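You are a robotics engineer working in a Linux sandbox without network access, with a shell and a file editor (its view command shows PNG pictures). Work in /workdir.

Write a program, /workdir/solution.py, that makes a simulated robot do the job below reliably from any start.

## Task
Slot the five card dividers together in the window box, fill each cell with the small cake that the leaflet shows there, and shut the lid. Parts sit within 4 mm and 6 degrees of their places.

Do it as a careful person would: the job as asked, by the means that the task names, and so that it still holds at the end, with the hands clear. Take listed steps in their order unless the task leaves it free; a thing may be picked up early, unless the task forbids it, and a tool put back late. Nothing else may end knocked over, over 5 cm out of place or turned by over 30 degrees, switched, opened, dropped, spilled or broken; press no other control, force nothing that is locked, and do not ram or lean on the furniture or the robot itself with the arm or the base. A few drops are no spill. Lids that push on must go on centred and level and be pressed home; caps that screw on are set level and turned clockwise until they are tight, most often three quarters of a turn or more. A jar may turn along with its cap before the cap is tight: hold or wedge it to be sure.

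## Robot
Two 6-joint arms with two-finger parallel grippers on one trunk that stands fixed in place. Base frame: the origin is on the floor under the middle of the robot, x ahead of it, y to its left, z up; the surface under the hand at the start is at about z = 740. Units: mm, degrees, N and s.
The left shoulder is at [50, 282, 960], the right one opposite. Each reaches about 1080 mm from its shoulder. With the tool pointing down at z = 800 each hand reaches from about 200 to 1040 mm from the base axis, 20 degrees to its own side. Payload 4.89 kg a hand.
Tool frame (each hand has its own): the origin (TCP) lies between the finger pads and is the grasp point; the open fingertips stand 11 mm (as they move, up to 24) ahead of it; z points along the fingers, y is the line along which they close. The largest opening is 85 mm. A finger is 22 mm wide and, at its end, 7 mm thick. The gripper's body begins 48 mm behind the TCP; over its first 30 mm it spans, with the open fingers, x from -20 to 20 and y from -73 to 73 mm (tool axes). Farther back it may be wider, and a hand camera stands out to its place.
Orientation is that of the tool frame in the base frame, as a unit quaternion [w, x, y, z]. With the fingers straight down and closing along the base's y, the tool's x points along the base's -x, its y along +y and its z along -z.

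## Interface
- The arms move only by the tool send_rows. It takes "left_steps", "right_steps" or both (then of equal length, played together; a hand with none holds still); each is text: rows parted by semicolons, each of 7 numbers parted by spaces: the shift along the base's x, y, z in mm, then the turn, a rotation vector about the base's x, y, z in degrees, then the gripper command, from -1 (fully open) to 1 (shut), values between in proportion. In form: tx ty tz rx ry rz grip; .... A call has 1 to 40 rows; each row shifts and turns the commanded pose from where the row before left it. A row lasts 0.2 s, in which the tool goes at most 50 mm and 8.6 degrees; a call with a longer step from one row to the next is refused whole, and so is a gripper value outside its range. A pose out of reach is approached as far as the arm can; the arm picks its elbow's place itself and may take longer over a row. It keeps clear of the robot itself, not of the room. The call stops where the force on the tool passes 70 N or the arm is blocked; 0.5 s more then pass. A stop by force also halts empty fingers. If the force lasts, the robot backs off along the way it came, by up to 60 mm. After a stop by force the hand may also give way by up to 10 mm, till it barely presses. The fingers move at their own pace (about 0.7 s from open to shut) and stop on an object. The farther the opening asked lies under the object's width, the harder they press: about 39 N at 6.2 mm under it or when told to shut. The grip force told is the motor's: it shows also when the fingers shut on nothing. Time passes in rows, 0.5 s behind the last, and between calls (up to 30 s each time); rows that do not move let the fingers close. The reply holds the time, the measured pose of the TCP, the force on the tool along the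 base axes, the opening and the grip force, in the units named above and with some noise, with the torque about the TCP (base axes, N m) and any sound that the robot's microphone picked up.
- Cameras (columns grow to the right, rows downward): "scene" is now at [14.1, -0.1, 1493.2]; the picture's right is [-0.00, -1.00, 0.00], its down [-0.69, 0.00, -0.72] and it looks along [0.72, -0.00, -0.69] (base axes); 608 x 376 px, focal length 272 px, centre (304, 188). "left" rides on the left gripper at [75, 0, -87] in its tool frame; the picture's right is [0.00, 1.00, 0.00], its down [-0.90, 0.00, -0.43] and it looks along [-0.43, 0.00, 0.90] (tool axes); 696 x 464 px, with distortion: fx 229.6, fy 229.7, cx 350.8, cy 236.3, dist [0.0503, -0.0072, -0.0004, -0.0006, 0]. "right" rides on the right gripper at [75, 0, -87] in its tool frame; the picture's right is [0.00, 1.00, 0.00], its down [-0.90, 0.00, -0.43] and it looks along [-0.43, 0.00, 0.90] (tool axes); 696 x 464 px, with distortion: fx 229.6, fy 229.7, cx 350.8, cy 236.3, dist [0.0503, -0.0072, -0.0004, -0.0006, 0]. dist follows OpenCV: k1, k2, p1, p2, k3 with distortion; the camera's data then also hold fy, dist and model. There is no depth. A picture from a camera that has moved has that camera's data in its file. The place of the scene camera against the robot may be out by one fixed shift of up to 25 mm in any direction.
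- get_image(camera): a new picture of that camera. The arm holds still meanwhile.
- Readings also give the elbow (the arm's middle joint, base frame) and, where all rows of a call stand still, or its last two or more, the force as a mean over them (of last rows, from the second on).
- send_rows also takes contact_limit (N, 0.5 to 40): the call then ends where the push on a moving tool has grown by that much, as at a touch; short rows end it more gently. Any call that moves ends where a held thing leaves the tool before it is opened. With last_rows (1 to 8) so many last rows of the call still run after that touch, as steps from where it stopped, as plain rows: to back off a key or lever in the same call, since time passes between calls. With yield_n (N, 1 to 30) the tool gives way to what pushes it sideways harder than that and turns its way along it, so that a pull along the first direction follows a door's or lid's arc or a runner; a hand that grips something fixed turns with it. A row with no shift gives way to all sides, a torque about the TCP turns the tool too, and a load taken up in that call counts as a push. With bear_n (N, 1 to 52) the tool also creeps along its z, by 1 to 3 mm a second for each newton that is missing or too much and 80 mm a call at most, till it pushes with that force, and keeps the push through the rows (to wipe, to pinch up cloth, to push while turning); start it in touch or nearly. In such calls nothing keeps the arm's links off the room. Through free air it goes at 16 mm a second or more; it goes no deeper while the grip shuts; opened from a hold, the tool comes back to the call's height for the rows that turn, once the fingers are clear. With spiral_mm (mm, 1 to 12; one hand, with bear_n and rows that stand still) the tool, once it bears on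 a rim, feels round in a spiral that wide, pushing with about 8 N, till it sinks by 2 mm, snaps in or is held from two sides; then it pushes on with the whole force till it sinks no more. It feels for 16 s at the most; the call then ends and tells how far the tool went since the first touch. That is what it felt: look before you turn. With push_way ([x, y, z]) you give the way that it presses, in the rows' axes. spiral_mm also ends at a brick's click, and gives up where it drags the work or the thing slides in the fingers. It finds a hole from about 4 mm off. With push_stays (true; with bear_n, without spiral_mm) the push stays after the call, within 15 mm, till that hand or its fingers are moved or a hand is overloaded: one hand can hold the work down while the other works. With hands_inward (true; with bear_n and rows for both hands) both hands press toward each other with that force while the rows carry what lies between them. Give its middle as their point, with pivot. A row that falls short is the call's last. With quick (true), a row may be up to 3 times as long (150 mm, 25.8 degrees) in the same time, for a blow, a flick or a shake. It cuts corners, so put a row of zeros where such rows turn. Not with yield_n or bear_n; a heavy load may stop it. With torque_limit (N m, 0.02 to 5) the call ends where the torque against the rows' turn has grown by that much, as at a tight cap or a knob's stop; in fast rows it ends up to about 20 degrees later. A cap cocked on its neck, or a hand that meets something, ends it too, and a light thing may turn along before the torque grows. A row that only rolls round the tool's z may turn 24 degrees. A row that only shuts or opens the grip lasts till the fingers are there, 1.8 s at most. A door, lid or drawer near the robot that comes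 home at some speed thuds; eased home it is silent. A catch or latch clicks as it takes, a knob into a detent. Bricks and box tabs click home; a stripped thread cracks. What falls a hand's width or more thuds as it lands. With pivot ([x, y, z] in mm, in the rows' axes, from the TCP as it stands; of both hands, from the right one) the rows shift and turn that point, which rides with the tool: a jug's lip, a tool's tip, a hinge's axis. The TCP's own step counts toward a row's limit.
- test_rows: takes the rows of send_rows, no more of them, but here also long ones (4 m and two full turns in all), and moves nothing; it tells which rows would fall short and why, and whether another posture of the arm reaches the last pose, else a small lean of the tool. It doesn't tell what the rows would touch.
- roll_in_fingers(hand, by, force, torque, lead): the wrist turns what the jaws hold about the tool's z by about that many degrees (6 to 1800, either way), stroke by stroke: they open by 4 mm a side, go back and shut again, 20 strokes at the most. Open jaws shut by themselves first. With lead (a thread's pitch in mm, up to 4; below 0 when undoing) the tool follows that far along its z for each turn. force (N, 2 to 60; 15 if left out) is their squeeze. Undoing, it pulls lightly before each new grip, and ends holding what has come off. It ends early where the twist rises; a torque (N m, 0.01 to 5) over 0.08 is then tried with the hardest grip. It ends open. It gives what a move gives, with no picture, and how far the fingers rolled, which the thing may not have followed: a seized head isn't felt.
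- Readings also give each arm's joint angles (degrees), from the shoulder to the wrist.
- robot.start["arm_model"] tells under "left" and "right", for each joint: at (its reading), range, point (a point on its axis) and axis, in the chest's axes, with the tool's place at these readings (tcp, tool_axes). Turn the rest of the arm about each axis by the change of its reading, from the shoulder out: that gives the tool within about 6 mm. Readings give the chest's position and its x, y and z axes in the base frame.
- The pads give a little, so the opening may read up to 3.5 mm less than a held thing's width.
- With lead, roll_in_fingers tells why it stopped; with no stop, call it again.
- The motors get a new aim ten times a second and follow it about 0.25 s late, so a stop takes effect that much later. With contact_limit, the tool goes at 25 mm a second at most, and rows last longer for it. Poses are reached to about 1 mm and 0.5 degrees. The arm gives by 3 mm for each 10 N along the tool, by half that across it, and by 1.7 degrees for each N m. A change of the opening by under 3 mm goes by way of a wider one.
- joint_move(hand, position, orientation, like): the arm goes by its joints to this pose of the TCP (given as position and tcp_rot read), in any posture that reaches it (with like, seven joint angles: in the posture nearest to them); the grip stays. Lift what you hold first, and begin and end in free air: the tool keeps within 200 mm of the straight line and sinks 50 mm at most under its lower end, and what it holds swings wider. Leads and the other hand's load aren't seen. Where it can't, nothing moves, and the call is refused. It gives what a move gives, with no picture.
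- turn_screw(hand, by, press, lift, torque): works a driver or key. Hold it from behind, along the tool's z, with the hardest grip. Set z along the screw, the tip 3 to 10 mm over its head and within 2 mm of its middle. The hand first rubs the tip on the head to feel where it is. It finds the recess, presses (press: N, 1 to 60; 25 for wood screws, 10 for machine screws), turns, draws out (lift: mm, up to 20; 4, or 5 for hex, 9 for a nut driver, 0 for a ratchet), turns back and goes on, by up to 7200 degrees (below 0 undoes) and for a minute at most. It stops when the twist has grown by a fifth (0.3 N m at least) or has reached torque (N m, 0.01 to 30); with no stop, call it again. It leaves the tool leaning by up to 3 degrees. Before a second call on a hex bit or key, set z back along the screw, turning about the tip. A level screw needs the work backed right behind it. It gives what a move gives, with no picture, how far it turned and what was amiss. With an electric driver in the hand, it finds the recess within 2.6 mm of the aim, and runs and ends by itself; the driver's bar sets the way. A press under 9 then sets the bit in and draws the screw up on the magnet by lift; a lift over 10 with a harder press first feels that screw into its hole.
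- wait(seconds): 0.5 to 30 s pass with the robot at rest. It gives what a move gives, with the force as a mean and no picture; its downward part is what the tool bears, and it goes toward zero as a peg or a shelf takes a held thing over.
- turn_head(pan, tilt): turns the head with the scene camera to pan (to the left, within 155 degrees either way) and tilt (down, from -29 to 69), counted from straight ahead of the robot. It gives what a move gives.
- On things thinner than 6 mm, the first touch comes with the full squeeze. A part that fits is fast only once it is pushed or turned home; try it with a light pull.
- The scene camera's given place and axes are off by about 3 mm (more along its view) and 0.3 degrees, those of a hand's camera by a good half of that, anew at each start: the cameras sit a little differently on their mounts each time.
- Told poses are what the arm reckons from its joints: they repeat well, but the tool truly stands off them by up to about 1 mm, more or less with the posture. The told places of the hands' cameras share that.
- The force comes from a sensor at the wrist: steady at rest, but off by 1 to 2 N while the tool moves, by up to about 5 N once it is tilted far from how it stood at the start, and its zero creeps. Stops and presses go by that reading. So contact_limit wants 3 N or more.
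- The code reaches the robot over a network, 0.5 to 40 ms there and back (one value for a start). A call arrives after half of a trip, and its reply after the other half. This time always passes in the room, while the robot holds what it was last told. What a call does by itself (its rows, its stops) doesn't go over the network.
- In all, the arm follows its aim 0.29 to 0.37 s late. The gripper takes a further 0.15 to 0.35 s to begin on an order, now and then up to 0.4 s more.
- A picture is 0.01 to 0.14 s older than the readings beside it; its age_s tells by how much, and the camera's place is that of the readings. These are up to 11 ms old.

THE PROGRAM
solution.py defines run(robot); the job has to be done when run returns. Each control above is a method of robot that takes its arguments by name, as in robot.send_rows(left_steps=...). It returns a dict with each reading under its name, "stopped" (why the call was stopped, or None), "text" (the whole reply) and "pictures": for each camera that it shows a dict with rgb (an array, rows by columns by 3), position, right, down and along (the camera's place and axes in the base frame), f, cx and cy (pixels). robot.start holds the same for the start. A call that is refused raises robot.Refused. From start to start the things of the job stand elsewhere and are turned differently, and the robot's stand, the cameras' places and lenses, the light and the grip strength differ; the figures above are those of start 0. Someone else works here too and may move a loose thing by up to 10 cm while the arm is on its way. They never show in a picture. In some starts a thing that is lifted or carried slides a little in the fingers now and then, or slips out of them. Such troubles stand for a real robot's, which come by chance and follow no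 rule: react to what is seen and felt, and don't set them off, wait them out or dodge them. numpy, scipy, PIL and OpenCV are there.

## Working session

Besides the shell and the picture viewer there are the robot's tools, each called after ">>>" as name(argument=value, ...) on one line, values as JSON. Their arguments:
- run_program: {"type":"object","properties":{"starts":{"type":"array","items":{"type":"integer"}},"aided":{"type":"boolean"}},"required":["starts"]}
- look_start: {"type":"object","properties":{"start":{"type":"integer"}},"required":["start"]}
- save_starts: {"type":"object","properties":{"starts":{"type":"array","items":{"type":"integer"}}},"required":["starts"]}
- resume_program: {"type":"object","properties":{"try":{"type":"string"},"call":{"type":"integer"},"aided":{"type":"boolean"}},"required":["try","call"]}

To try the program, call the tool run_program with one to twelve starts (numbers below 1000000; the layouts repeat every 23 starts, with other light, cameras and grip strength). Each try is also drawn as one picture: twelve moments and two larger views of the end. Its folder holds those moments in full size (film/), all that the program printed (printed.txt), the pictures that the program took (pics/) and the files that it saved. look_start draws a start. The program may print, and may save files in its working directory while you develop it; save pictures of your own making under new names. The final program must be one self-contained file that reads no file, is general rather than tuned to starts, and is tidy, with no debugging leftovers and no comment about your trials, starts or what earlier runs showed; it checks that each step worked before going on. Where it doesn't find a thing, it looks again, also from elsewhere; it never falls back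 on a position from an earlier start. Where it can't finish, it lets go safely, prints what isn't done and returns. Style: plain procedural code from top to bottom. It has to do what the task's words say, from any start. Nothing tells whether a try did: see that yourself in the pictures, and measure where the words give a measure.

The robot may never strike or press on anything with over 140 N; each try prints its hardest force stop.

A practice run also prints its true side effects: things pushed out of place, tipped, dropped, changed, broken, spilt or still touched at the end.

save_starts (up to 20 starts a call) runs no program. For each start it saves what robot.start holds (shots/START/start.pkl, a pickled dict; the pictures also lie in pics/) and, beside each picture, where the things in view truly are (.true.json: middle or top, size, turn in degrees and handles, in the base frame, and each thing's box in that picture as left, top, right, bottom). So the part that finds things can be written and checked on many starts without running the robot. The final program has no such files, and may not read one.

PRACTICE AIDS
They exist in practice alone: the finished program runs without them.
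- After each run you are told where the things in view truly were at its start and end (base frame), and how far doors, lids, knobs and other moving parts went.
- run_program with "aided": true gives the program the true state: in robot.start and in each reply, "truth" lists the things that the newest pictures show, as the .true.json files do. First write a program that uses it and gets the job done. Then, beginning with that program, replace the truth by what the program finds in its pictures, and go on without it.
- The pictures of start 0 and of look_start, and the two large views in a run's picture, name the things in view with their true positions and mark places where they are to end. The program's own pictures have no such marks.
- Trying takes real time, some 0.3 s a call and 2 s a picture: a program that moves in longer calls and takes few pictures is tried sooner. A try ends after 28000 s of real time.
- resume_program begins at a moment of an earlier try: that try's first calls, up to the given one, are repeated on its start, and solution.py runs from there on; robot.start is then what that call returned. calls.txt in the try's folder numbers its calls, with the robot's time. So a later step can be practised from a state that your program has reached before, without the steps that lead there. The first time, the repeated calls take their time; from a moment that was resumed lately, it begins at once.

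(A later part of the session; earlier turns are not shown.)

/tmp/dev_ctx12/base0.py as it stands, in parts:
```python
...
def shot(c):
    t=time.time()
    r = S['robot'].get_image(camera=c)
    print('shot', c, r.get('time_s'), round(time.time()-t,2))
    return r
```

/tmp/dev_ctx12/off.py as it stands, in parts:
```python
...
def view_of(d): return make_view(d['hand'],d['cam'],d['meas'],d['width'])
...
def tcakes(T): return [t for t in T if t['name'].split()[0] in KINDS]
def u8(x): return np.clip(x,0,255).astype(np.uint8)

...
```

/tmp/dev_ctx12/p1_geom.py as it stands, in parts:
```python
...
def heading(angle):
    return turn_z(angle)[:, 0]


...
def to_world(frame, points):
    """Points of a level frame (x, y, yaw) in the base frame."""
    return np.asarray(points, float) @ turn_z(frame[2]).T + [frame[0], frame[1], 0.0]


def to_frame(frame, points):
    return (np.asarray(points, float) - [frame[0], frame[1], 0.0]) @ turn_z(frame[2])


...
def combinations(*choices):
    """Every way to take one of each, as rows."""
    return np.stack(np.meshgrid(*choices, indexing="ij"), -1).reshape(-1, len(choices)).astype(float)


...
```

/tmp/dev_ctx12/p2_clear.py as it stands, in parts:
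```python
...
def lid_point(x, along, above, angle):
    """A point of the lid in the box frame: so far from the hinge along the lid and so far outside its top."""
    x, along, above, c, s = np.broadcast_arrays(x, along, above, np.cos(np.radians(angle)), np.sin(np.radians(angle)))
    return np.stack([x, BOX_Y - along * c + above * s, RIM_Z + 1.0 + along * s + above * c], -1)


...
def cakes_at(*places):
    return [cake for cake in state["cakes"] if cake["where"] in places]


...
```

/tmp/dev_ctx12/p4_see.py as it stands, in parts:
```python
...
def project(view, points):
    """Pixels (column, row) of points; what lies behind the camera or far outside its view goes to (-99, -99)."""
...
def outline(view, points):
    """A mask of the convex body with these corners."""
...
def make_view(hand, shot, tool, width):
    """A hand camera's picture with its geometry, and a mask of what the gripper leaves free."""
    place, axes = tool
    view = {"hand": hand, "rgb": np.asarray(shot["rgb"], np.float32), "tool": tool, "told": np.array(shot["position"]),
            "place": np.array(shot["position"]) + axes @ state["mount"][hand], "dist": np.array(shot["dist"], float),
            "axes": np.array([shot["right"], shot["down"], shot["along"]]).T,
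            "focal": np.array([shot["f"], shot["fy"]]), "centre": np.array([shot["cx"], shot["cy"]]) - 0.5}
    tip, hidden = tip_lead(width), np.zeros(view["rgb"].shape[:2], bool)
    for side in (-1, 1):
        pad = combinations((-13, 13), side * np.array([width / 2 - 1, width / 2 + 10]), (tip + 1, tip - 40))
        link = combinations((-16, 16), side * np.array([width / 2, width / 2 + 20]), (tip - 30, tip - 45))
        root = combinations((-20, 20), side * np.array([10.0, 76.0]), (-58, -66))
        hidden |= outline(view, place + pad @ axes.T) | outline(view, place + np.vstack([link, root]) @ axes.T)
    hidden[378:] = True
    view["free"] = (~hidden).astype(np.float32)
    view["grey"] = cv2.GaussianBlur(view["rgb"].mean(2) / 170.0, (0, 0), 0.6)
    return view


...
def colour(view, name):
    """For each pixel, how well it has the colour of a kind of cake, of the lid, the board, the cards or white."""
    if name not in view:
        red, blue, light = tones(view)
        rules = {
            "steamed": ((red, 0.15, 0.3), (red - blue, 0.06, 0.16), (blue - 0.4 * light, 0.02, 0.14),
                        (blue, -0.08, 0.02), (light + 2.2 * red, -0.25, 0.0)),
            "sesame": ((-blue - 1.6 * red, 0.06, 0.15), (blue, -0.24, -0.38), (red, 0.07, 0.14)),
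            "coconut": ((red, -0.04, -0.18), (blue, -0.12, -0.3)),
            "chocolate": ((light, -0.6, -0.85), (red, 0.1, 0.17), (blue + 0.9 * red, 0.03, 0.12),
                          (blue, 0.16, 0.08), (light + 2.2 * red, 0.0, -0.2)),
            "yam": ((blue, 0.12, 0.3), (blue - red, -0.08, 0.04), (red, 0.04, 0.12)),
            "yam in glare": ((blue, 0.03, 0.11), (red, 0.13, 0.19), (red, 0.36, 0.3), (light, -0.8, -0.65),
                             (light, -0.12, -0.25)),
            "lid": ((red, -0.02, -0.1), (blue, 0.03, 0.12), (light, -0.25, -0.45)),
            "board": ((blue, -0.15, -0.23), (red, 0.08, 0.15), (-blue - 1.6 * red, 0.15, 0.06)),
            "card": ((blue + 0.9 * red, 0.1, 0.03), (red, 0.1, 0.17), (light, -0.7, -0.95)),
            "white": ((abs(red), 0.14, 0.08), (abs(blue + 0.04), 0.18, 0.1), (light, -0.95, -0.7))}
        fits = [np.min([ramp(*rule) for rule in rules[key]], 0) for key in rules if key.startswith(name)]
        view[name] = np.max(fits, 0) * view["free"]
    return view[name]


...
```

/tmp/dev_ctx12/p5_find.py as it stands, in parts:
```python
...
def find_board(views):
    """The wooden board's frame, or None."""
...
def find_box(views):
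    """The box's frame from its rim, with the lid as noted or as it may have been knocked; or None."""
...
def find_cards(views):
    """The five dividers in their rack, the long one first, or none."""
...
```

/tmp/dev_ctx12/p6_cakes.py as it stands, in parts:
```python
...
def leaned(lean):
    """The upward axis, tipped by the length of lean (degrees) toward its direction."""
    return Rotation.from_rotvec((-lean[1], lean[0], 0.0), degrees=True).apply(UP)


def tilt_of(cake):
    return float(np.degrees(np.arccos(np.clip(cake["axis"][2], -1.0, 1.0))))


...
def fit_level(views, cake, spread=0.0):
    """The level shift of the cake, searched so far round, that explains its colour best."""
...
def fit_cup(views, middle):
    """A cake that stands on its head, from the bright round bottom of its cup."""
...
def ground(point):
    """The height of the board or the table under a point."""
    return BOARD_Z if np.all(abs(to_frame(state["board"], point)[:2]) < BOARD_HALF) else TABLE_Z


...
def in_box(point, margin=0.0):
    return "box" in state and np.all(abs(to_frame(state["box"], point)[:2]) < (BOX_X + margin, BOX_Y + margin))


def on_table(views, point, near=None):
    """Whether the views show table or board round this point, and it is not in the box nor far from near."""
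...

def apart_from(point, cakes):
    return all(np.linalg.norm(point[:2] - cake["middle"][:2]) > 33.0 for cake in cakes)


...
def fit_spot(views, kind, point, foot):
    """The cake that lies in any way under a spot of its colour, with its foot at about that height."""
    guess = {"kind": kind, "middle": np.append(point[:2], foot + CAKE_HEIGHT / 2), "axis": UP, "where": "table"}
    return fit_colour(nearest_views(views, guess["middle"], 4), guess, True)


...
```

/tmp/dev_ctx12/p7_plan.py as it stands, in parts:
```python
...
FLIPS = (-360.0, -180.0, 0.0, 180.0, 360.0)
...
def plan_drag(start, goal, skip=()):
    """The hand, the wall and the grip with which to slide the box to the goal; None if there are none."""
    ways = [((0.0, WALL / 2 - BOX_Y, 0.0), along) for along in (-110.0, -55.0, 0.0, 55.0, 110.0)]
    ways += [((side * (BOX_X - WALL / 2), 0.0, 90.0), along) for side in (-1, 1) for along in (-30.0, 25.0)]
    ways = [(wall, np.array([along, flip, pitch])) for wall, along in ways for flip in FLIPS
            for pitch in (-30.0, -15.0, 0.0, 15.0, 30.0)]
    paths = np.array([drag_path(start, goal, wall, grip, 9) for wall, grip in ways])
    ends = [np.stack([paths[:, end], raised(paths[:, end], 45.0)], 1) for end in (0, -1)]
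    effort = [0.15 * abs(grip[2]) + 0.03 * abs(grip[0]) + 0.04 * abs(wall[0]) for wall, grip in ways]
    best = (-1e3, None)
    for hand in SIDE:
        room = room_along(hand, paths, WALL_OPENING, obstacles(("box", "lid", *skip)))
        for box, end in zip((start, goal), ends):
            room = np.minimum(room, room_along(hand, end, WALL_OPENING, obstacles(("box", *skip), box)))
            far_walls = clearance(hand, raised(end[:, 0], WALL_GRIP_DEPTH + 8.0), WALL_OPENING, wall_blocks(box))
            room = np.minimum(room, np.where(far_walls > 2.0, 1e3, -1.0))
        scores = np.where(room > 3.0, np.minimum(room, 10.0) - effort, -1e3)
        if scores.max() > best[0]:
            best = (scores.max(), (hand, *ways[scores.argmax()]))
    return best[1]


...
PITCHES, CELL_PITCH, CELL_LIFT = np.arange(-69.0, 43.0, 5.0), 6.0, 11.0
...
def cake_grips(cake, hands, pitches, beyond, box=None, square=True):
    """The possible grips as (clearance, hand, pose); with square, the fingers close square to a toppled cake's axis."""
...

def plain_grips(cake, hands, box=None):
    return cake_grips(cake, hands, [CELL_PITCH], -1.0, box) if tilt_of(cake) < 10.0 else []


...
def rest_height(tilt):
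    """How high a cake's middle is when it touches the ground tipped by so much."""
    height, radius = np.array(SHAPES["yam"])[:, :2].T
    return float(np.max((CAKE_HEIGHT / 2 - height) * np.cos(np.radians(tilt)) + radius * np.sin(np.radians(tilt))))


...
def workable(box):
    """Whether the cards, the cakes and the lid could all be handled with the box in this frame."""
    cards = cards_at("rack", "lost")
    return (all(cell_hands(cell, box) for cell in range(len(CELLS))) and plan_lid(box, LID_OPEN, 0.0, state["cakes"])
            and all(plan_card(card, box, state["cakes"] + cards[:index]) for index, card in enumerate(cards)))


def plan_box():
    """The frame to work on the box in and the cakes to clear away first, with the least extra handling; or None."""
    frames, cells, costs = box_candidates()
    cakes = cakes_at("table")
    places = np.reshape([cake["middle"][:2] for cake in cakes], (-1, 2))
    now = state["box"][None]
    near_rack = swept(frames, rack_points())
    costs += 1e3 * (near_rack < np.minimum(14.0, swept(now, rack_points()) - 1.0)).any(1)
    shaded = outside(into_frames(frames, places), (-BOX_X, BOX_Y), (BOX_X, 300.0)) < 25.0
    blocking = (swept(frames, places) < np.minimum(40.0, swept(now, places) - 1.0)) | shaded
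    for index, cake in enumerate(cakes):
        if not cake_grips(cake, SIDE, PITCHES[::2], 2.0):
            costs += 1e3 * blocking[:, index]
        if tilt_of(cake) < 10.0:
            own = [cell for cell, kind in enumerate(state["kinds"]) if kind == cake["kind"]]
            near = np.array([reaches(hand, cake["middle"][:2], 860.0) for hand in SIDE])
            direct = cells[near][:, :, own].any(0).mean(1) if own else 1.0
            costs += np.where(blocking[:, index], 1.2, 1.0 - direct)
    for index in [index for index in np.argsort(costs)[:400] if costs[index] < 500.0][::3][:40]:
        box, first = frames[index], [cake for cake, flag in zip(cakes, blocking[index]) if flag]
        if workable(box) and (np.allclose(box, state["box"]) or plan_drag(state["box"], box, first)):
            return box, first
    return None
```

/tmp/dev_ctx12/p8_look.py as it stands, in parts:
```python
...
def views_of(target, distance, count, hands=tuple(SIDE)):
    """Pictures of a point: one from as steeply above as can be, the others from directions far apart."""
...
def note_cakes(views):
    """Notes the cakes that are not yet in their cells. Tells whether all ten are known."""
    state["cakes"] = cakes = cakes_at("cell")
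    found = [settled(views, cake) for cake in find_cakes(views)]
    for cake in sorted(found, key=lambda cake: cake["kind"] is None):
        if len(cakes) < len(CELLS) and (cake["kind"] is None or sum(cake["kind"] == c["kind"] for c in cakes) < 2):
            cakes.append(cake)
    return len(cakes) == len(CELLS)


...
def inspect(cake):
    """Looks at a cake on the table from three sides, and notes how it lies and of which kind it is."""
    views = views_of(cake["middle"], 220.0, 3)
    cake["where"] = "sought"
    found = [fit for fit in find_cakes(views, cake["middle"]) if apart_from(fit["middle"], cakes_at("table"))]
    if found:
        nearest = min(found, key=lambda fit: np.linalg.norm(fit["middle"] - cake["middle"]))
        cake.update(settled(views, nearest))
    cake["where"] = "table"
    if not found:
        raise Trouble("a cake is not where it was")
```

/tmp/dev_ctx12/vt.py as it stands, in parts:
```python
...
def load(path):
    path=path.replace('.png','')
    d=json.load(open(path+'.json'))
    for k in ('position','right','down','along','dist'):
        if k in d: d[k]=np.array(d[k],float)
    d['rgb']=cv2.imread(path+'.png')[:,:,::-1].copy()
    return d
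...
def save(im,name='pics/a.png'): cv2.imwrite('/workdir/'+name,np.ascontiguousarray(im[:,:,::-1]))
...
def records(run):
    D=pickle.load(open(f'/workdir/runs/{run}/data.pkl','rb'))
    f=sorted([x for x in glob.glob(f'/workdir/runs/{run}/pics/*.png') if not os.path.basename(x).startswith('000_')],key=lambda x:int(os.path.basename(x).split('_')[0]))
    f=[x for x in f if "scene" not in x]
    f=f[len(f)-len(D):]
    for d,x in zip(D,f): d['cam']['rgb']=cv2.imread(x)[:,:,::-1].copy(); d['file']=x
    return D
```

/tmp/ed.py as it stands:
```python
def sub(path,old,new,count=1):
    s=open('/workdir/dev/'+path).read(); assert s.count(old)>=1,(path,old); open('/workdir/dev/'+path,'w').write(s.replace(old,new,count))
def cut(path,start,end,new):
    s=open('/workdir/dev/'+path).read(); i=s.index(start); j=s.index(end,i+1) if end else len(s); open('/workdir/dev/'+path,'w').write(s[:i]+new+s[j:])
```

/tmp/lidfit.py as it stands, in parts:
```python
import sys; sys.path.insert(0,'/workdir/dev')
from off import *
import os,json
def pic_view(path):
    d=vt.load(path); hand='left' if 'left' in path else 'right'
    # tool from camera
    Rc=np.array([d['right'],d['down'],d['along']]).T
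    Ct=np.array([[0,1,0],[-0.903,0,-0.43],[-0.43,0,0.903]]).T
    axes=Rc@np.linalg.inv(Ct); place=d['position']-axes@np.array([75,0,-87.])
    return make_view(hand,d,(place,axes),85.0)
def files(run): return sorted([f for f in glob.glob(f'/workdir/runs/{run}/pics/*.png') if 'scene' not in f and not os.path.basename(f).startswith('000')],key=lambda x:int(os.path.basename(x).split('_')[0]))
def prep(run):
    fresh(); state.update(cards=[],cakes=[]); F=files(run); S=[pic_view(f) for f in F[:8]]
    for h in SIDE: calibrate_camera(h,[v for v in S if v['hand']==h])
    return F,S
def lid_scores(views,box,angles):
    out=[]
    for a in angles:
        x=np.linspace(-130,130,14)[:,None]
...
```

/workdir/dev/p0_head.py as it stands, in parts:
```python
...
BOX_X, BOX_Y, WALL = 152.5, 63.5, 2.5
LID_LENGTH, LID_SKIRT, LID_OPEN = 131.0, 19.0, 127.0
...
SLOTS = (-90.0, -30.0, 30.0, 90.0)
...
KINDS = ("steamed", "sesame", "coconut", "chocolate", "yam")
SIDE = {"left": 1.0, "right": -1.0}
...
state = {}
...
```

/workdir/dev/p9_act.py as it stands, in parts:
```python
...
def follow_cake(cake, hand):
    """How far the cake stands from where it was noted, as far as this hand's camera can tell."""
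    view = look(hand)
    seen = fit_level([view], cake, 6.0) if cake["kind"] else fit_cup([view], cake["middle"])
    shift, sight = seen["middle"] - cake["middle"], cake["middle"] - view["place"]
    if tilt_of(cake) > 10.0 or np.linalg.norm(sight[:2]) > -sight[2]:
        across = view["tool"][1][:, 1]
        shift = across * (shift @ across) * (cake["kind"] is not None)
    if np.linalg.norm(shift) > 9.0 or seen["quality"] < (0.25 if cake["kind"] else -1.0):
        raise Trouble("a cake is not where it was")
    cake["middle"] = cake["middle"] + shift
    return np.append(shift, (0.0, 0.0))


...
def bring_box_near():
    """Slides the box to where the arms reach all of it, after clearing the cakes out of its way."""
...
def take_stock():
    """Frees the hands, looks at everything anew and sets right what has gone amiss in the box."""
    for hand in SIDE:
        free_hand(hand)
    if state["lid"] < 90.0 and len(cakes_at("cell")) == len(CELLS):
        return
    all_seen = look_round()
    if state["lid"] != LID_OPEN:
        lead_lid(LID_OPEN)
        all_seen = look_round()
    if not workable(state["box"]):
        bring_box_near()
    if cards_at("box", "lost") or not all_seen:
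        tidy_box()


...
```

View /workdir/pics/a.png

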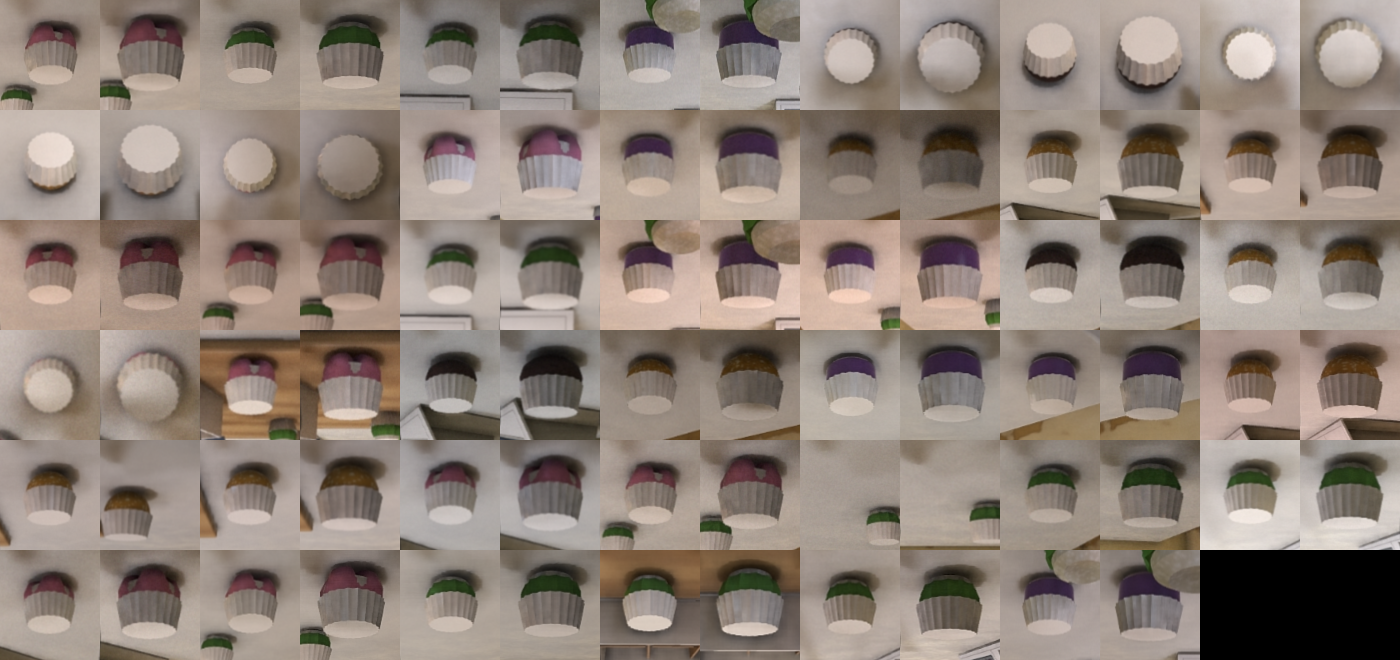

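```bash
cd /workdir; python3 - <<'E'
import sys; sys.path.insert(0,'/tmp')
from ed import sub
sub('p9_act.py','''    seen = fit_level([view], cake, 6.0) if cake["kind"] else fit_cup([view], cake["middle"])
''','''    fits = [fit_level([view], dict(cake, kind=kind), 6.0) for kind in KINDS if cake["kind"] in (kind, None)]
    if cake["kind"] is None:
        fits.append(fit_cup([view], cake["middle"]))
        fits[-1]["quality"] *= 1.5
    seen = max(fits, key=lambda fit: fit["quality"])
''')
sub('p9_act.py','''across * (shift @ across) * (cake["kind"] is not None)''','''across * (shift @ across)''')
sub('p9_act.py','''seen["quality"] < (0.25 if cake["kind"] else -1.0):''','''seen["quality"] < 0.25:''')
sub('p4_see.py','''"centre": np.array([shot["cx"], shot["cy"]]) - 0.5}''','''"centre": np.array([shot["cx"], shot["cy"]]) - 0.5,
            "colours": {}}''')
sub('p4_see.py','''    if name not in view:
''','''    if name not in view["colours"]:
''')
sub('p4_see.py','''        view[name] = np.max(fits, 0) * view["free"]
    return view[name]
''','''        view["colours"][name] = np.max(fits, 0) * view["free"]
    return view["colours"][name]


def past_lid(view):
    """The view without what the four bars of the lid hide."""
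    hidden, wide, long = np.zeros(view["free"].shape, bool), BOX_X + 5.0, LID_LENGTH + 2.0
    for xs, alongs in (((-wide, wide), (0, 16)), ((-wide, wide), (long - 18, long)), ((-wide, 19 - wide), (0, long)),
                       ((wide - 19, wide), (0, long))):
        bar = combinations(np.linspace(*xs, 7), np.linspace(*alongs, 7), (2.0, -1.0 - LID_SKIRT))
        hidden |= outline(view, to_world(state["box"], lid_point(*bar.T, state["lid"])))
    return dict(view, free=view["free"] * ~hidden, colours={})
''')
sub('p8_look.py','''    state["cakes"] = cakes = cakes_at("cell")
    found =''','''    state["cakes"] = cakes = cakes_at("cell")
    views = [past_lid(view) for view in views]
    found =''')
sub('p8_look.py','''    views = views_of(cake["middle"], 220.0, 3)
    cake["where"] = "sought"''','''    views = [past_lid(view) for view in views_of(cake["middle"], 220.0, 3)]
    cake["where"] = "sought"''')
E
cat > /tmp/a224.py <<'E'
exec(open('/tmp/lidfit.py').read())
F,S=prep('060_start224')
state['board']=find_board(S); state['box']=find_box(S); state['cards']=find_cards(S)
V=[pic_view(f) for f in F if 340<=int(os.path.basename(f).split('_')[0])<=405]
state['box']=find_box(V); print(state['box'])
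for c in state['cards']: c.update(where='box',off=np.zeros(3))
def show(cs): print([(c['kind'],np.round(c['middle']).astype(int).tolist(),int(tilt_of(c)),round(float(c['quality']),2)) for c in cs])
for X in (V[:8],V):
    t=time.time(); print(note_cakes(X),time.time()-t); show(state['cakes'])
ims=[]
for i in (2,3,6,10,11,17):
    w=past_lid(V[i]); im=u8(w['rgb']); im[w['free']<0.5]=im[w['free']<0.5]*0.6+(100,0,0); ims.append(im[:380,100:600])
save(np.vstack([np.hstack(ims[:3]),np.hstack(ims[3:])]))
E
python3 /tmp/a224.py
```

```text
[784.11 -15.97 -93.26]
True 3.3525919914245605
[('sesame', [672, 241, 771], 0, 0.87), ('chocolate', [765, 275, 771], 0, 0.87), ('chocolate', [665, 163, 771], 0, 0.86), ('sesame', [979, -463, 759], 0, 0.82), ('yam', [936, -317, 771], 0, 0.81), ('yam', [655, -181, 771], 0, 0.82), ('steamed', [892, 394, 759], 0, 0.79), ('coconut', [789, 201, 771], 0, 0.73), ('coconut', [780, -472, 759], 0, 0.7), (None, [1022, 101, 759], 180, 0.38)]
True 4.827131509780884
[('sesame', [673, 240, 771], 0, 0.89), ('chocolate', [766, 275, 771], 0, 0.88), ('chocolate', [665, 163, 771], 0, 0.88), ('sesame', [978, -463, 759], 0, 0.86), ('yam', [936, -317, 771], 0, 0.82), ('yam', [656, -181, 771], 0, 0.84), ('steamed', [892, 393, 759], 0, 0.79), ('coconut', [789, 202, 771], 0, 0.72), ('coconut', [780, -472, 759], 0, 0.71), (None, [1022, 101, 759], 180, 0.48)]
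```

View /workdir/pics/a.png

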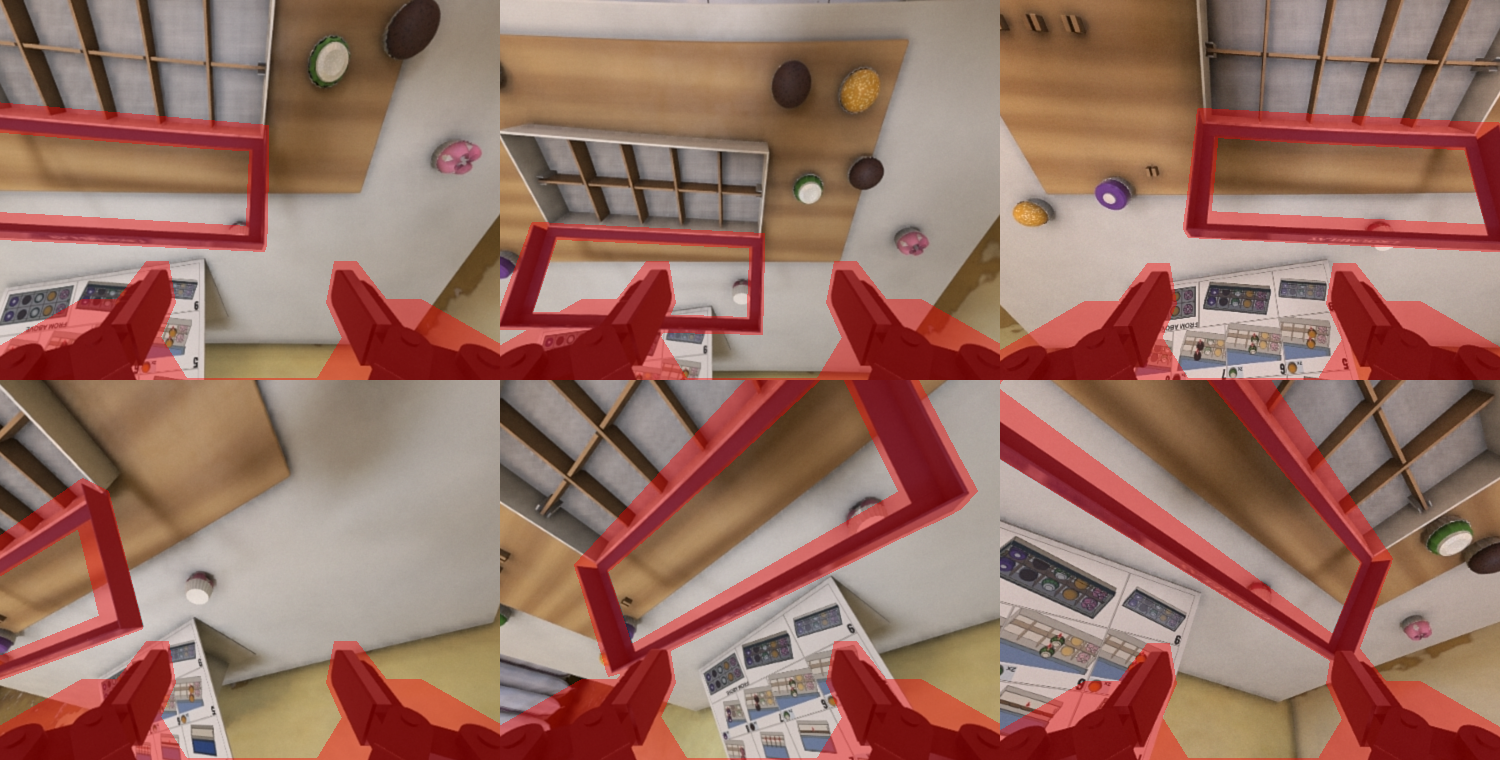

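```bash
cd /workdir; cat > /tmp/reg.py <<'E'
import sys; sys.path.insert(0,'/workdir/dev')
from off import *
import os
for r in sorted(glob.glob('/workdir/runs/0[3-5]*_start*')):
    run=os.path.basename(r)
    if run[:3] not in ('037','041','059'): continue
    D=vt.records(run); d=D[8]; state.clear(); state.update(pickle.loads(d['state'])); [c.setdefault('rack',c['frame']) for c in state['cards']]; [c.setdefault('off',np.zeros(3)) for c in state['cards']]
    if 'box' not in state: print(run,'skip'); continue
    T={}
    for e in D[:8]:
        for t in tcakes(e['truth']): T[tuple(t['centre'])]=t
    S=[view_of(e) for e in D[:8]]; ok=note_cakes(S)
    errs=[min(np.linalg.norm(c['middle']-t['centre']) for c in state['cakes']) for t in T.values()]
    print(run,ok,len(T),'max %.1f'%max(errs),'minq %.2f'%min(c['quality'] for c in state['cakes']),flush=True)
E
(python3 /tmp/reg.py > /tmp/reg.txt 2>&1 &) ; cat > /tmp/map.py <<'E'
import sys; sys.path.insert(0,'/workdir/dev')
from off import *
ims=[]; rng=np.random.default_rng(0)
for run in ('059_start201','059_start203','059_start206'):
    D=pickle.load(open(f'/workdir/runs/{run}/data.pkl','rb')); d=[d for d in D if 'lower_cake' in d['tag']][0]
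    state.clear(); state.update(pickle.loads(d['state'])); state['cakes']=[]; state['load']={h:None for h in SIDE}
    pickle.dump(d['state'],open('/tmp/st_%s.pkl'%run,'wb'))
    row=[]
    for tilt in (0,76,180):
        im=np.zeros((24,46,3),np.uint8)
        for i,x in enumerate(state['board'][0]+np.arange(-200,376,25)):
            for j,y in enumerate(state['board'][1]+np.arange(562,-576,-25)):
                p=np.array([x,y,0.]); p[2]=ground(p)+rest_height(tilt); a=rng.uniform(0,360)
                if in_box(p,21): im[23-i,j]=(90,90,90); continue
                c={'kind':'yam','middle':p,'axis':leaned(tilt*heading(a)[:2]),'where':'table'}; state['cakes']=[c]
                n=len(cake_grips(c,SIDE,PITCHES[::2],2.0 if tilt<40 else 6.0,square=False))
                im[23-i,j]=(0,160,0) if n else (220,0,0)
                if n and tilt==76 and not cake_grips(c,SIDE,PITCHES,6.0): im[23-i,j]=(200,200,0)
        row.append(np.pad(cv2.resize(im,None,fx=10,fy=10,interpolation=0),((2,2),(2,2),(0,0))))
    ims.append(np.hstack(row)); print(run,state['board'],state['box'])
save(np.vstack(ims))
E
time python3 /tmp/map.py
```

```text
059_start201 [786.5 -73.    0. ] [783.83 -13.08 -93.29]
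059_start203 [786.5  80.    0. ] [752.59  95.36 -82.77]
059_start206 [786.5 -71.5   0. ] [802.1  -30.09 -99.74]
real	5m20.628s
user	5m19.364s
sys	0m0.080s
```

View /workdir/pics/a.png

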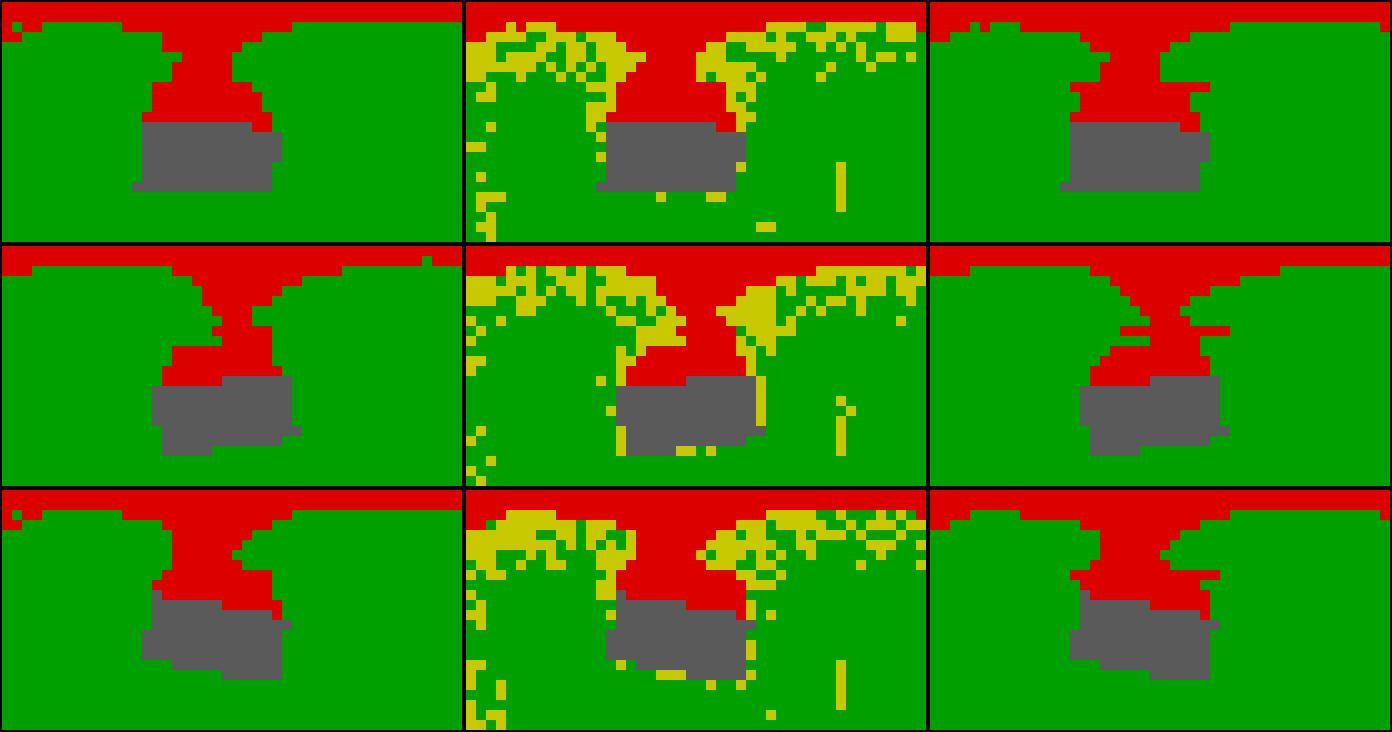

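```bash
cd /workdir; cat /tmp/reg.txt | awk '{printf "%s %s %s %s %s; ", substr($1,10),$2,$3,$5,$7}'; echo; cat runs/0{41,47,59,60}_start*/printed.txt | grep -a -E "^(Trouble|Given|Not done)" | sed -E 's/in row [0-9]+ //; s/(left|right) hand/hand/g; s/[0-9]+//g' | cut -c1-110 | sort | uniq -c | sort -rn; python3 - <<'E'
import glob,re
n=0
for f in sorted(glob.glob('/workdir/runs/0[2-5]*_start*/log.txt')):
    if f.split('/')[3][:3] not in ('027','029','037','041','059'): continue
    n+=1; cur=''
    for l in open(f):
        m=re.match(r'\s*\d+\s+\d+\s+(take_card|lower_card|take_cake|lower_cake|drag_box|put_cake|fetch_stray|shut_lid|return_card)',l)
        if m: cur=m.group(1)
        if 'PRINT' in l and 'card' in cur and ('left the tool' in l or 'slipped' in l or 'divider' in l): print(f.split('/')[3],cur,l.strip()[:150])
print(n)
E
```

```text
165 True 10 1.6 0.73; 166 True 10 2.9 0.69; 167 True 10 1.1 0.48; 168 True 10 2.2 0.48; 169 True 10 2.1 0.47; 170 True 10 1.4 0.74; 171 True 10 1.3 0.50; 172 True 10 1.9 0.70; 173 True 10 1.6 0.68; 174 True 10 1.4 0.74; 175 True 10 2.2 0.69; 176 True 10 1.6 0.51; 177 True 10 3.3 0.42; 178 True 10 1.3 0.43; 179 False 10 69.5 0.72; 180 True 10 1.1 0.72; 181 True 10 2.6 0.50; 182 True 10 2.1 0.64; 183 True 10 1.0 0.73; 184 True 10 1.5 0.47; 185 True 10 2.6 0.50; 186 True 10 2.2 0.67; 187 True 10 3.1 0.66; 188 True 10 2.1 0.68; 201 True 10 2.4 0.48; 202 False 10 71.4 0.69; 203 True 10 1.4 0.72; 204 True 10 2.6 0.53; 205 True 10 2.3 0.69; 206 True 10 1.2 0.72; 207 True 10 1.6 0.48; 208 True 10 1.2 0.51; 209 True 10 1.3 0.74; 210 True 10 1.3 0.68; 211 True 10 2.7 0.71; 212 True 10 4.4 0.65; 
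     25 Trouble: the hand was stopped: stopped (hand): the held thing left the tool; the commanded pose is now the mea
     17 Trouble: a cake is not where it was
      6 Trouble: the lid does not shut
      6 Trouble: no steamed cake can be brought to its cell
      4 Trouble: the fingers closed on no cake
      3 Trouble: the fingers closed on no divider
      3 Trouble: the cake has slid in the fingers or out of them
      2 Trouble: the divider does not find its slots
      2 Trouble: the cake does not go down into its cell
      2 Trouble: the box is not where it was
      1 Trouble: the divider does not sit in its place
      1 Trouble: a divider's seat is out of reach
      1 Given up: the lid does not shut. Not done:  dividers,  cakes and the lid.
      1 Given up: the fingers closed on no divider. Not done:  dividers,  cakes and the lid.
      1 Given up: no steamed cake can be brought to its cell. Not done:  dividers,  cakes and the lid.
029_start131 take_card 90   163  PRINT the right hand was stopped: stopped in row 2 (right hand): the held thing left the tool; the commanded pose is now the measured one
029_start136 lower_card 196   438  PRINT the divider does not find its slots
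029_start138 lower_card 245   591  PRINT the divider does not find its slots
037_start168 take_card 222   284  PRINT the right hand was stopped: stopped in row 2 (right hand): the held thing left the tool; the commanded pose is now the measured one
037_start170 take_card 143   182  PRINT the right hand was stopped: stopped in row 2 (right hand): the held thing left the tool; the commanded pose is now the measured one
041_start180 lower_card 115   188  PRINT the divider does not find its slots
041_start185 lower_card 238   331  PRINT the right hand was stopped: stopped in row 1 (right hand): the held thing left the tool; the commanded pose is now the measured one
041_start185 lower_card 332   477  PRINT the divider does not sit in its place
041_start185 lower_card 415   589  PRINT the divider does not find its slots
041_start185 take_card 492   677  PRINT the fingers closed on no divider
041_start185 take_card 551   742  PRINT the fingers closed on no divider
041_start185 take_card 612   801  PRINT the fingers closed on no divider
041_start185 take_card 612   801  PRINT Given up: the fingers closed on no divider. Not done: 1 dividers, 10 cakes and the lid.
059_start207 lower_card 170   239  PRINT a divider's seat is out of reach
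56
```

```bash
cd /workdir; grep -a "= note_cakes" runs/041_start179/log.txt runs/059_start202/log.txt | head; grep -a -c "= note_cakes False" runs/0{37,41,59}_start*/log.txt | grep -v ":0"; cat > /tmp/r2.py <<'E'
import sys; sys.path.insert(0,'/workdir/dev')
from off import *
ims=[]
for run in ('041_start179','059_start202'):
    D=vt.records(run); d=D[8]; state.clear(); state.update(pickle.loads(d['state']))
    T={}
    for e in D[:8]:
        for t in tcakes(e['truth']): T[tuple(t['centre'])]=t
    S=[view_of(e) for e in D[:8]]; ok=note_cakes(S)
    t=max(T.values(),key=lambda t:min(np.linalg.norm(c['middle']-t['centre']) for c in state['cakes'])); p=np.array(t['centre'],float)
    print(run,t['name'],p,t['tilt'],state['box'],to_frame(state['box'],p))
    W=[past_lid(v) for v in S]
    print(on_table(S,p),on_table(W,p),[ (round(float(f['quality']),2),f['middle']) for X in (S,W) for f in [fit_spot(X,t['name'].split()[0],p,ground(p))]])
    for v,w in zip(S,W):
        px=project(v,[p])[0]; im=u8(w['rgb']); im[w['free']<0.5]=im[w['free']<0.5]*0.6+(100,0,0)
        ims.append(cv2.resize(cv2.getRectSubPix(im,(80,80),tuple(map(float,np.clip(px,0,690)))),None,fx=2,fy=2))
save(np.vstack([np.hstack(ims[:8]),np.hstack(ims[8:])]))
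E
python3 /tmp/r2.py
```

```text
runs/041_start179/log.txt:  27    43   = note_cakes False 
runs/041_start179/log.txt:  66    92   = note_cakes True 
runs/041_start179/log.txt: 335   454    = note_cakes True 
runs/059_start202/log.txt:  26    45   = note_cakes False 
runs/059_start202/log.txt:  65    98   = note_cakes True 
runs/037_start165/log.txt:4
runs/037_start167/log.txt:16
runs/037_start168/log.txt:14
runs/037_start172/log.txt:2
runs/037_start174/log.txt:4
runs/041_start179/log.txt:1
runs/041_start188/log.txt:4
runs/059_start202/log.txt:1
runs/059_start203/log.txt:4
runs/059_start211/log.txt:2
041_start179 coconut cake [625.  37. 771.] 0 [894.8   95.26 147.7 ] [196.91 193.42 771.  ]
False False [(0.71, array([625.05,  36.18, 769.85])), (0.71, array([625.05,  36.18, 769.85]))]
059_start202 coconut cake [625.  37. 771.] 0 [895.16  97.49 147.91] [196.74 194.79 771.  ]
False False [(0.68, array([625.37,  38.31, 770.95])), (0.68, array([625.37,  38.31, 770.95]))]
```

View /workdir/pics/a.png

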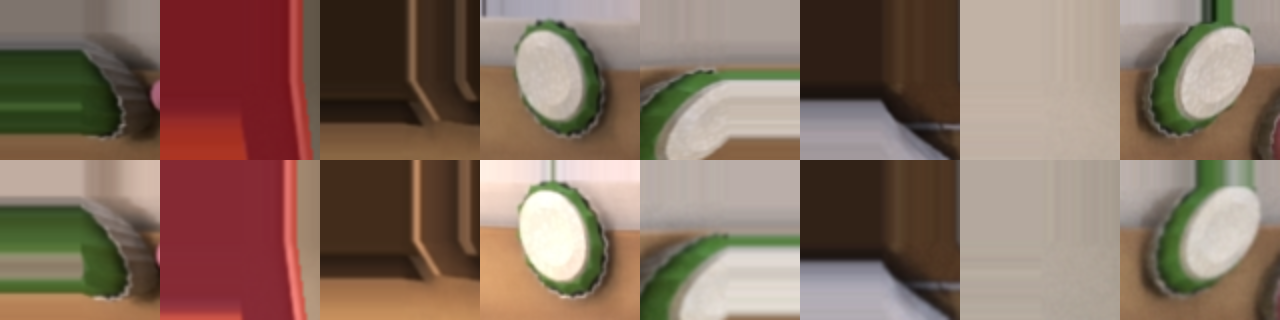

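```bash
cd /workdir; python3 - <<'E'
import sys; sys.path.insert(0,'/tmp')
from ed import sub
sub('p7_plan.py','''    ways = [((0.0, WALL / 2 - BOX_Y, 0.0), along) for along in (-110.0, -55.0, 0.0, 55.0, 110.0)]
    ways += [((side * (BOX_X - WALL / 2), 0.0, 90.0), along) for side in (-1, 1) for along in (-30.0, 25.0)]
    ways = [(wall, np.array([along, flip, pitch])) for wall, along in ways for flip in FLIPS
            for pitch in (-30.0, -15.0, 0.0, 15.0, 30.0)]
''','''    ways = [((0.0, WALL / 2 - BOX_Y, 0.0), along) for along in (-110.0, -55.0, 0.0, 55.0, 110.0)]
    ways += [((side * (BOX_X - WALL / 2), 0.0, 90.0), along) for side in (-1, 1) for along in (-30.0, 25.0)]
    if cakes_at("cell"):
        ways = [(wall, along) for wall, along in ways + [(ways[0][0], slot) for slot in SLOTS]
                if apart_from(to_world(start, to_world(wall, (along, 0.0, 0.0))), cakes_at("cell"), 40.0)]
    ways = [(wall, np.array([along, flip, pitch])) for wall, along in ways for flip in FLIPS
            for pitch in (-30.0, -15.0, 0.0, 15.0, 30.0)]
''')
sub('p6_cakes.py','''def apart_from(point, cakes):
    return all(np.linalg.norm(point[:2] - cake["middle"][:2]) > 33.0 for cake in cakes)''','''def apart_from(point, cakes, distance=33.0):
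    return all(np.linalg.norm(point[:2] - cake["middle"][:2]) > distance for cake in cakes)''')
sub('p7_plan.py','''def plain_grips(''','''def can_be_taken(cake, box=None):
    return len(cake_grips(cake, SIDE, PITCHES[::2], 2.0, box, False)) > 0


def plain_grips(''')
sub('p7_plan.py','''        if not cake_grips(cake, SIDE, PITCHES[::2], 2.0):
''','''        if not can_be_taken(cake):
''')
sub('p9_act.py','''    if not workable(state["box"]):
        bring_box_near()''','''    if not workable(state["box"]) or not all(map(can_be_taken, cakes_at("table"))):
        bring_box_near()''')
E
cat > /tmp/mc.py <<'E'
import sys; sys.path.insert(0,'/workdir/dev')
from off import *
rng=np.random.default_rng(int(sys.argv[1]))
for run in sys.argv[2:]:
    D=pickle.load(open(f'/workdir/runs/059_start{run}/data.pkl','rb')); L=[d for d in D if 'lower_cake' in d['tag']]
    for k in range(3):
        state.clear(); state.update(pickle.loads(L[2*rng.integers(1,8)]['state'])); state['load']={h:None for h in SIDE}
        c=cakes_at('hand')
        if not c: continue
        c=c[0]; c['where']='table'
        for _ in range(30):
            p=to_world(state['box'],(rng.uniform(-150,150),rng.uniform(90,280),0)); p[2]=ground(p)+19; c['middle']=p
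            if p[0]<state['board'][0]+290 and not can_be_taken(c): break
        else: continue
        t=time.time(); r=plan_box()
        print(run,len(cakes_at('cell')),to_frame(state['box'],p)[:2].round(),'->',None if r is None else ((r[0]-state['box']).round(),len(r[1]),can_be_taken(c,r[0])),'%.0fs'%(time.time()-t),flush=True)
E
(python3 /tmp/mc.py 1 201 202 203 204 205 206 > /tmp/mc1.txt 2>&1 &); python3 /tmp/mc.py 2 207 208 209 210 211 212; sleep 10; cat /tmp/mc1.txt
```

```text
207 6 [ 69. 126.] -> (array([  7., 144., -10.]), 1, True) 1s
207 2 [-133.  142.] -> (array([-22., -50.,   0.]), 0, True) 2s
207 2 [ 19. 119.] -> (array([ -7., 190., -10.]), 1, True) 2s
208 5 [-20. 217.] -> (array([-12., -30., -40.]), 0, False) 1s
208 7 [ 40. 274.] -> (array([ 34., 105.,  10.]), 0, False) 1s
208 3 [ 55. 164.] -> (array([ 34., 105.,  10.]), 2, True) 2s
209 1 [-46. 187.] -> (array([-61., -13., -30.]), 1, False) 2s
209 2 [ -9. 222.] -> (array([ -0., 121.,  20.]), 2, True) 2s
209 5 [-119.  128.] -> (array([-45.,   1., -20.]), 0, True) 2s
210 1 [-28. 188.] -> (array([ 17., 150.,  20.]), 2, True) 2s
210 6 [109. 173.] -> (array([-14.,  15.,  20.]), 0, True) 1s
210 5 [ 99. 185.] -> (array([-59.,  15.,  20.]), 0, True) 1s
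211 1 [-48. 189.] -> (array([-26., -63., -20.]), 1, False) 2s
211 1 [-120.   97.] -> (array([  4., -78.,  10.]), 0, True) 2s
212 2 [ 61. 177.] -> (array([-11., 163., -10.]), 2, True) 2s
212 2 [101. 163.] -> (array([-26.,  88.,   0.]), 1, True) 1s
212 7 [142. 202.] -> (array([-12.,  57.,   0.]), 0, False) 1s
201 4 [135. 117.] -> (array([17., 44.,  0.]), 1, True) 2s
201 4 [135. 149.] -> (array([-13.,  -1.,  20.]), 0, True) 2s
201 7 [ 98. 168.] -> (array([ 33., 105.,  10.]), 0, True) 2s
202 3 [15. 95.] -> (array([  6., 163.,   0.]), 1, True) 2s
202 7 [ 11. 153.] -> (array([ -9., 178.,   0.]), 0, True) 1s
202 6 [ 87. 148.] -> (array([-10., 103.,   0.]), 0, True) 1s
203 1 [-110.  167.] -> (array([ 19., -31., -20.]), 2, True) 2s
203 4 [-89. 140.] -> (array([-41., -31., -30.]), 1, True) 1s
203 1 [-66. 182.] -> (array([-41., -16., -30.]), 2, True) 2s
204 6 [ 67. 193.] -> (array([ 16., 160.,   0.]), 1, True) 1s
204 7 [  5. 112.] -> (array([ -1., 177.,   0.]), 0, True) 1s
204 2 [ 37. 238.] -> (array([-17.,  74.,  20.]), 1, True) 2s
205 3 [125.  98.] -> (array([  3., 122., -30.]), 0, True) 2s
205 5 [  9. 177.] -> (array([-43., 197., -10.]), 0, True) 2s
205 3 [ 28. 139.] -> (array([-27., 182., -10.]), 1, True) 2s
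206 1 [  3. 233.] -> (array([ 0., 33., 40.]), 1, False) 2s
206 1 [ 86. 126.] -> (array([-30.,  63.,  20.]), 2, True) 2s
206 2 [ 91. 126.] -> (array([-16.,  49.,  20.]), 2, True) 2s
```

```bash
cd /workdir; python3 - <<'E'
import sys; sys.path.insert(0,'/tmp')
from ed import sub
sub('p7_plan.py','''        if not can_be_taken(cake):
''','''        if not cake_grips(cake, SIDE, PITCHES[::2], 2.0):
''')
sub('p7_plan.py','''    for index in [index for index in np.argsort(costs)[:400] if costs[index] < 500.0][::3][:40]:
''','''    cheap = [index for index in np.argsort(costs)[:400:3] if costs[index] < 500.0]
    stuck = [cake for cake in cakes if not can_be_taken(cake)]
    for index in sorted(cheap, key=lambda index: -sum(can_be_taken(cake, frames[index]) for cake in stuck))[:40]:
''')
E
(python3 /tmp/mc.py 1 201 202 203 204 205 206 > /tmp/mc1.txt 2>&1 &); python3 /tmp/mc.py 2 207 208 209 210 211 212 | awk '{print $1,$(NF-1),$NF}' | tr '\n' ';'; sleep 20; cat /tmp/mc1.txt | awk '{print $1,$(NF-1),$NF}' | tr '\n' ';'
```

```text
207 True) 4s;207 True) 8s;207 True) 6s;208 True) 4s;208 True) 2s;208 True) 9s;209 True) 5s;209 True) 4s;209 True) 4s;210 True) 5s;210 True) 5s;210 True) 4s;211 True) 6s;211 True) 8s;212 True) 4s;212 True) 4s;212 True) 2s;201 True) 9s;201 True) 8s;201 True) 7s;202 True) 11s;202 True) 5s;202 True) 5s;203 True) 8s;203 True) 2s;203 True) 6s;204 True) 4s;204 True) 5s;204 True) 4s;205 True) 8s;205 True) 3s;205 True) 6s;206 True) 5s;
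```

```bash
cd /workdir; cat > /tmp/seq.py <<'E'
exec(open('/tmp/lidfit.py').read())
import json
run=sys.argv[1]; F=files(run); k=int(sys.argv[2]) if len(sys.argv)>2 else 1
P=[json.load(open(f[:-4]+'.json'))['position'] for f in F]
starts=[i for i in range(1,len(F)) if np.linalg.norm(np.subtract(P[i],P[0]))<6]
print([os.path.basename(F[i]) for i in starts]); i=starts[k-1]
ims=[]
for f in F[i-4:i]+[F[i+2],F[i+3]]:
    im=cv2.imread(f)[:400,100:600,::-1].copy(); cv2.putText(im,os.path.basename(f),(5,20),0,0.7,(255,255,0),2); ims.append(im)
save(np.vstack([np.hstack(ims[:3]),np.hstack(ims[3:])]))
E
python3 /tmp/seq.py 060_start220
```

```text
['446_left.png']
```

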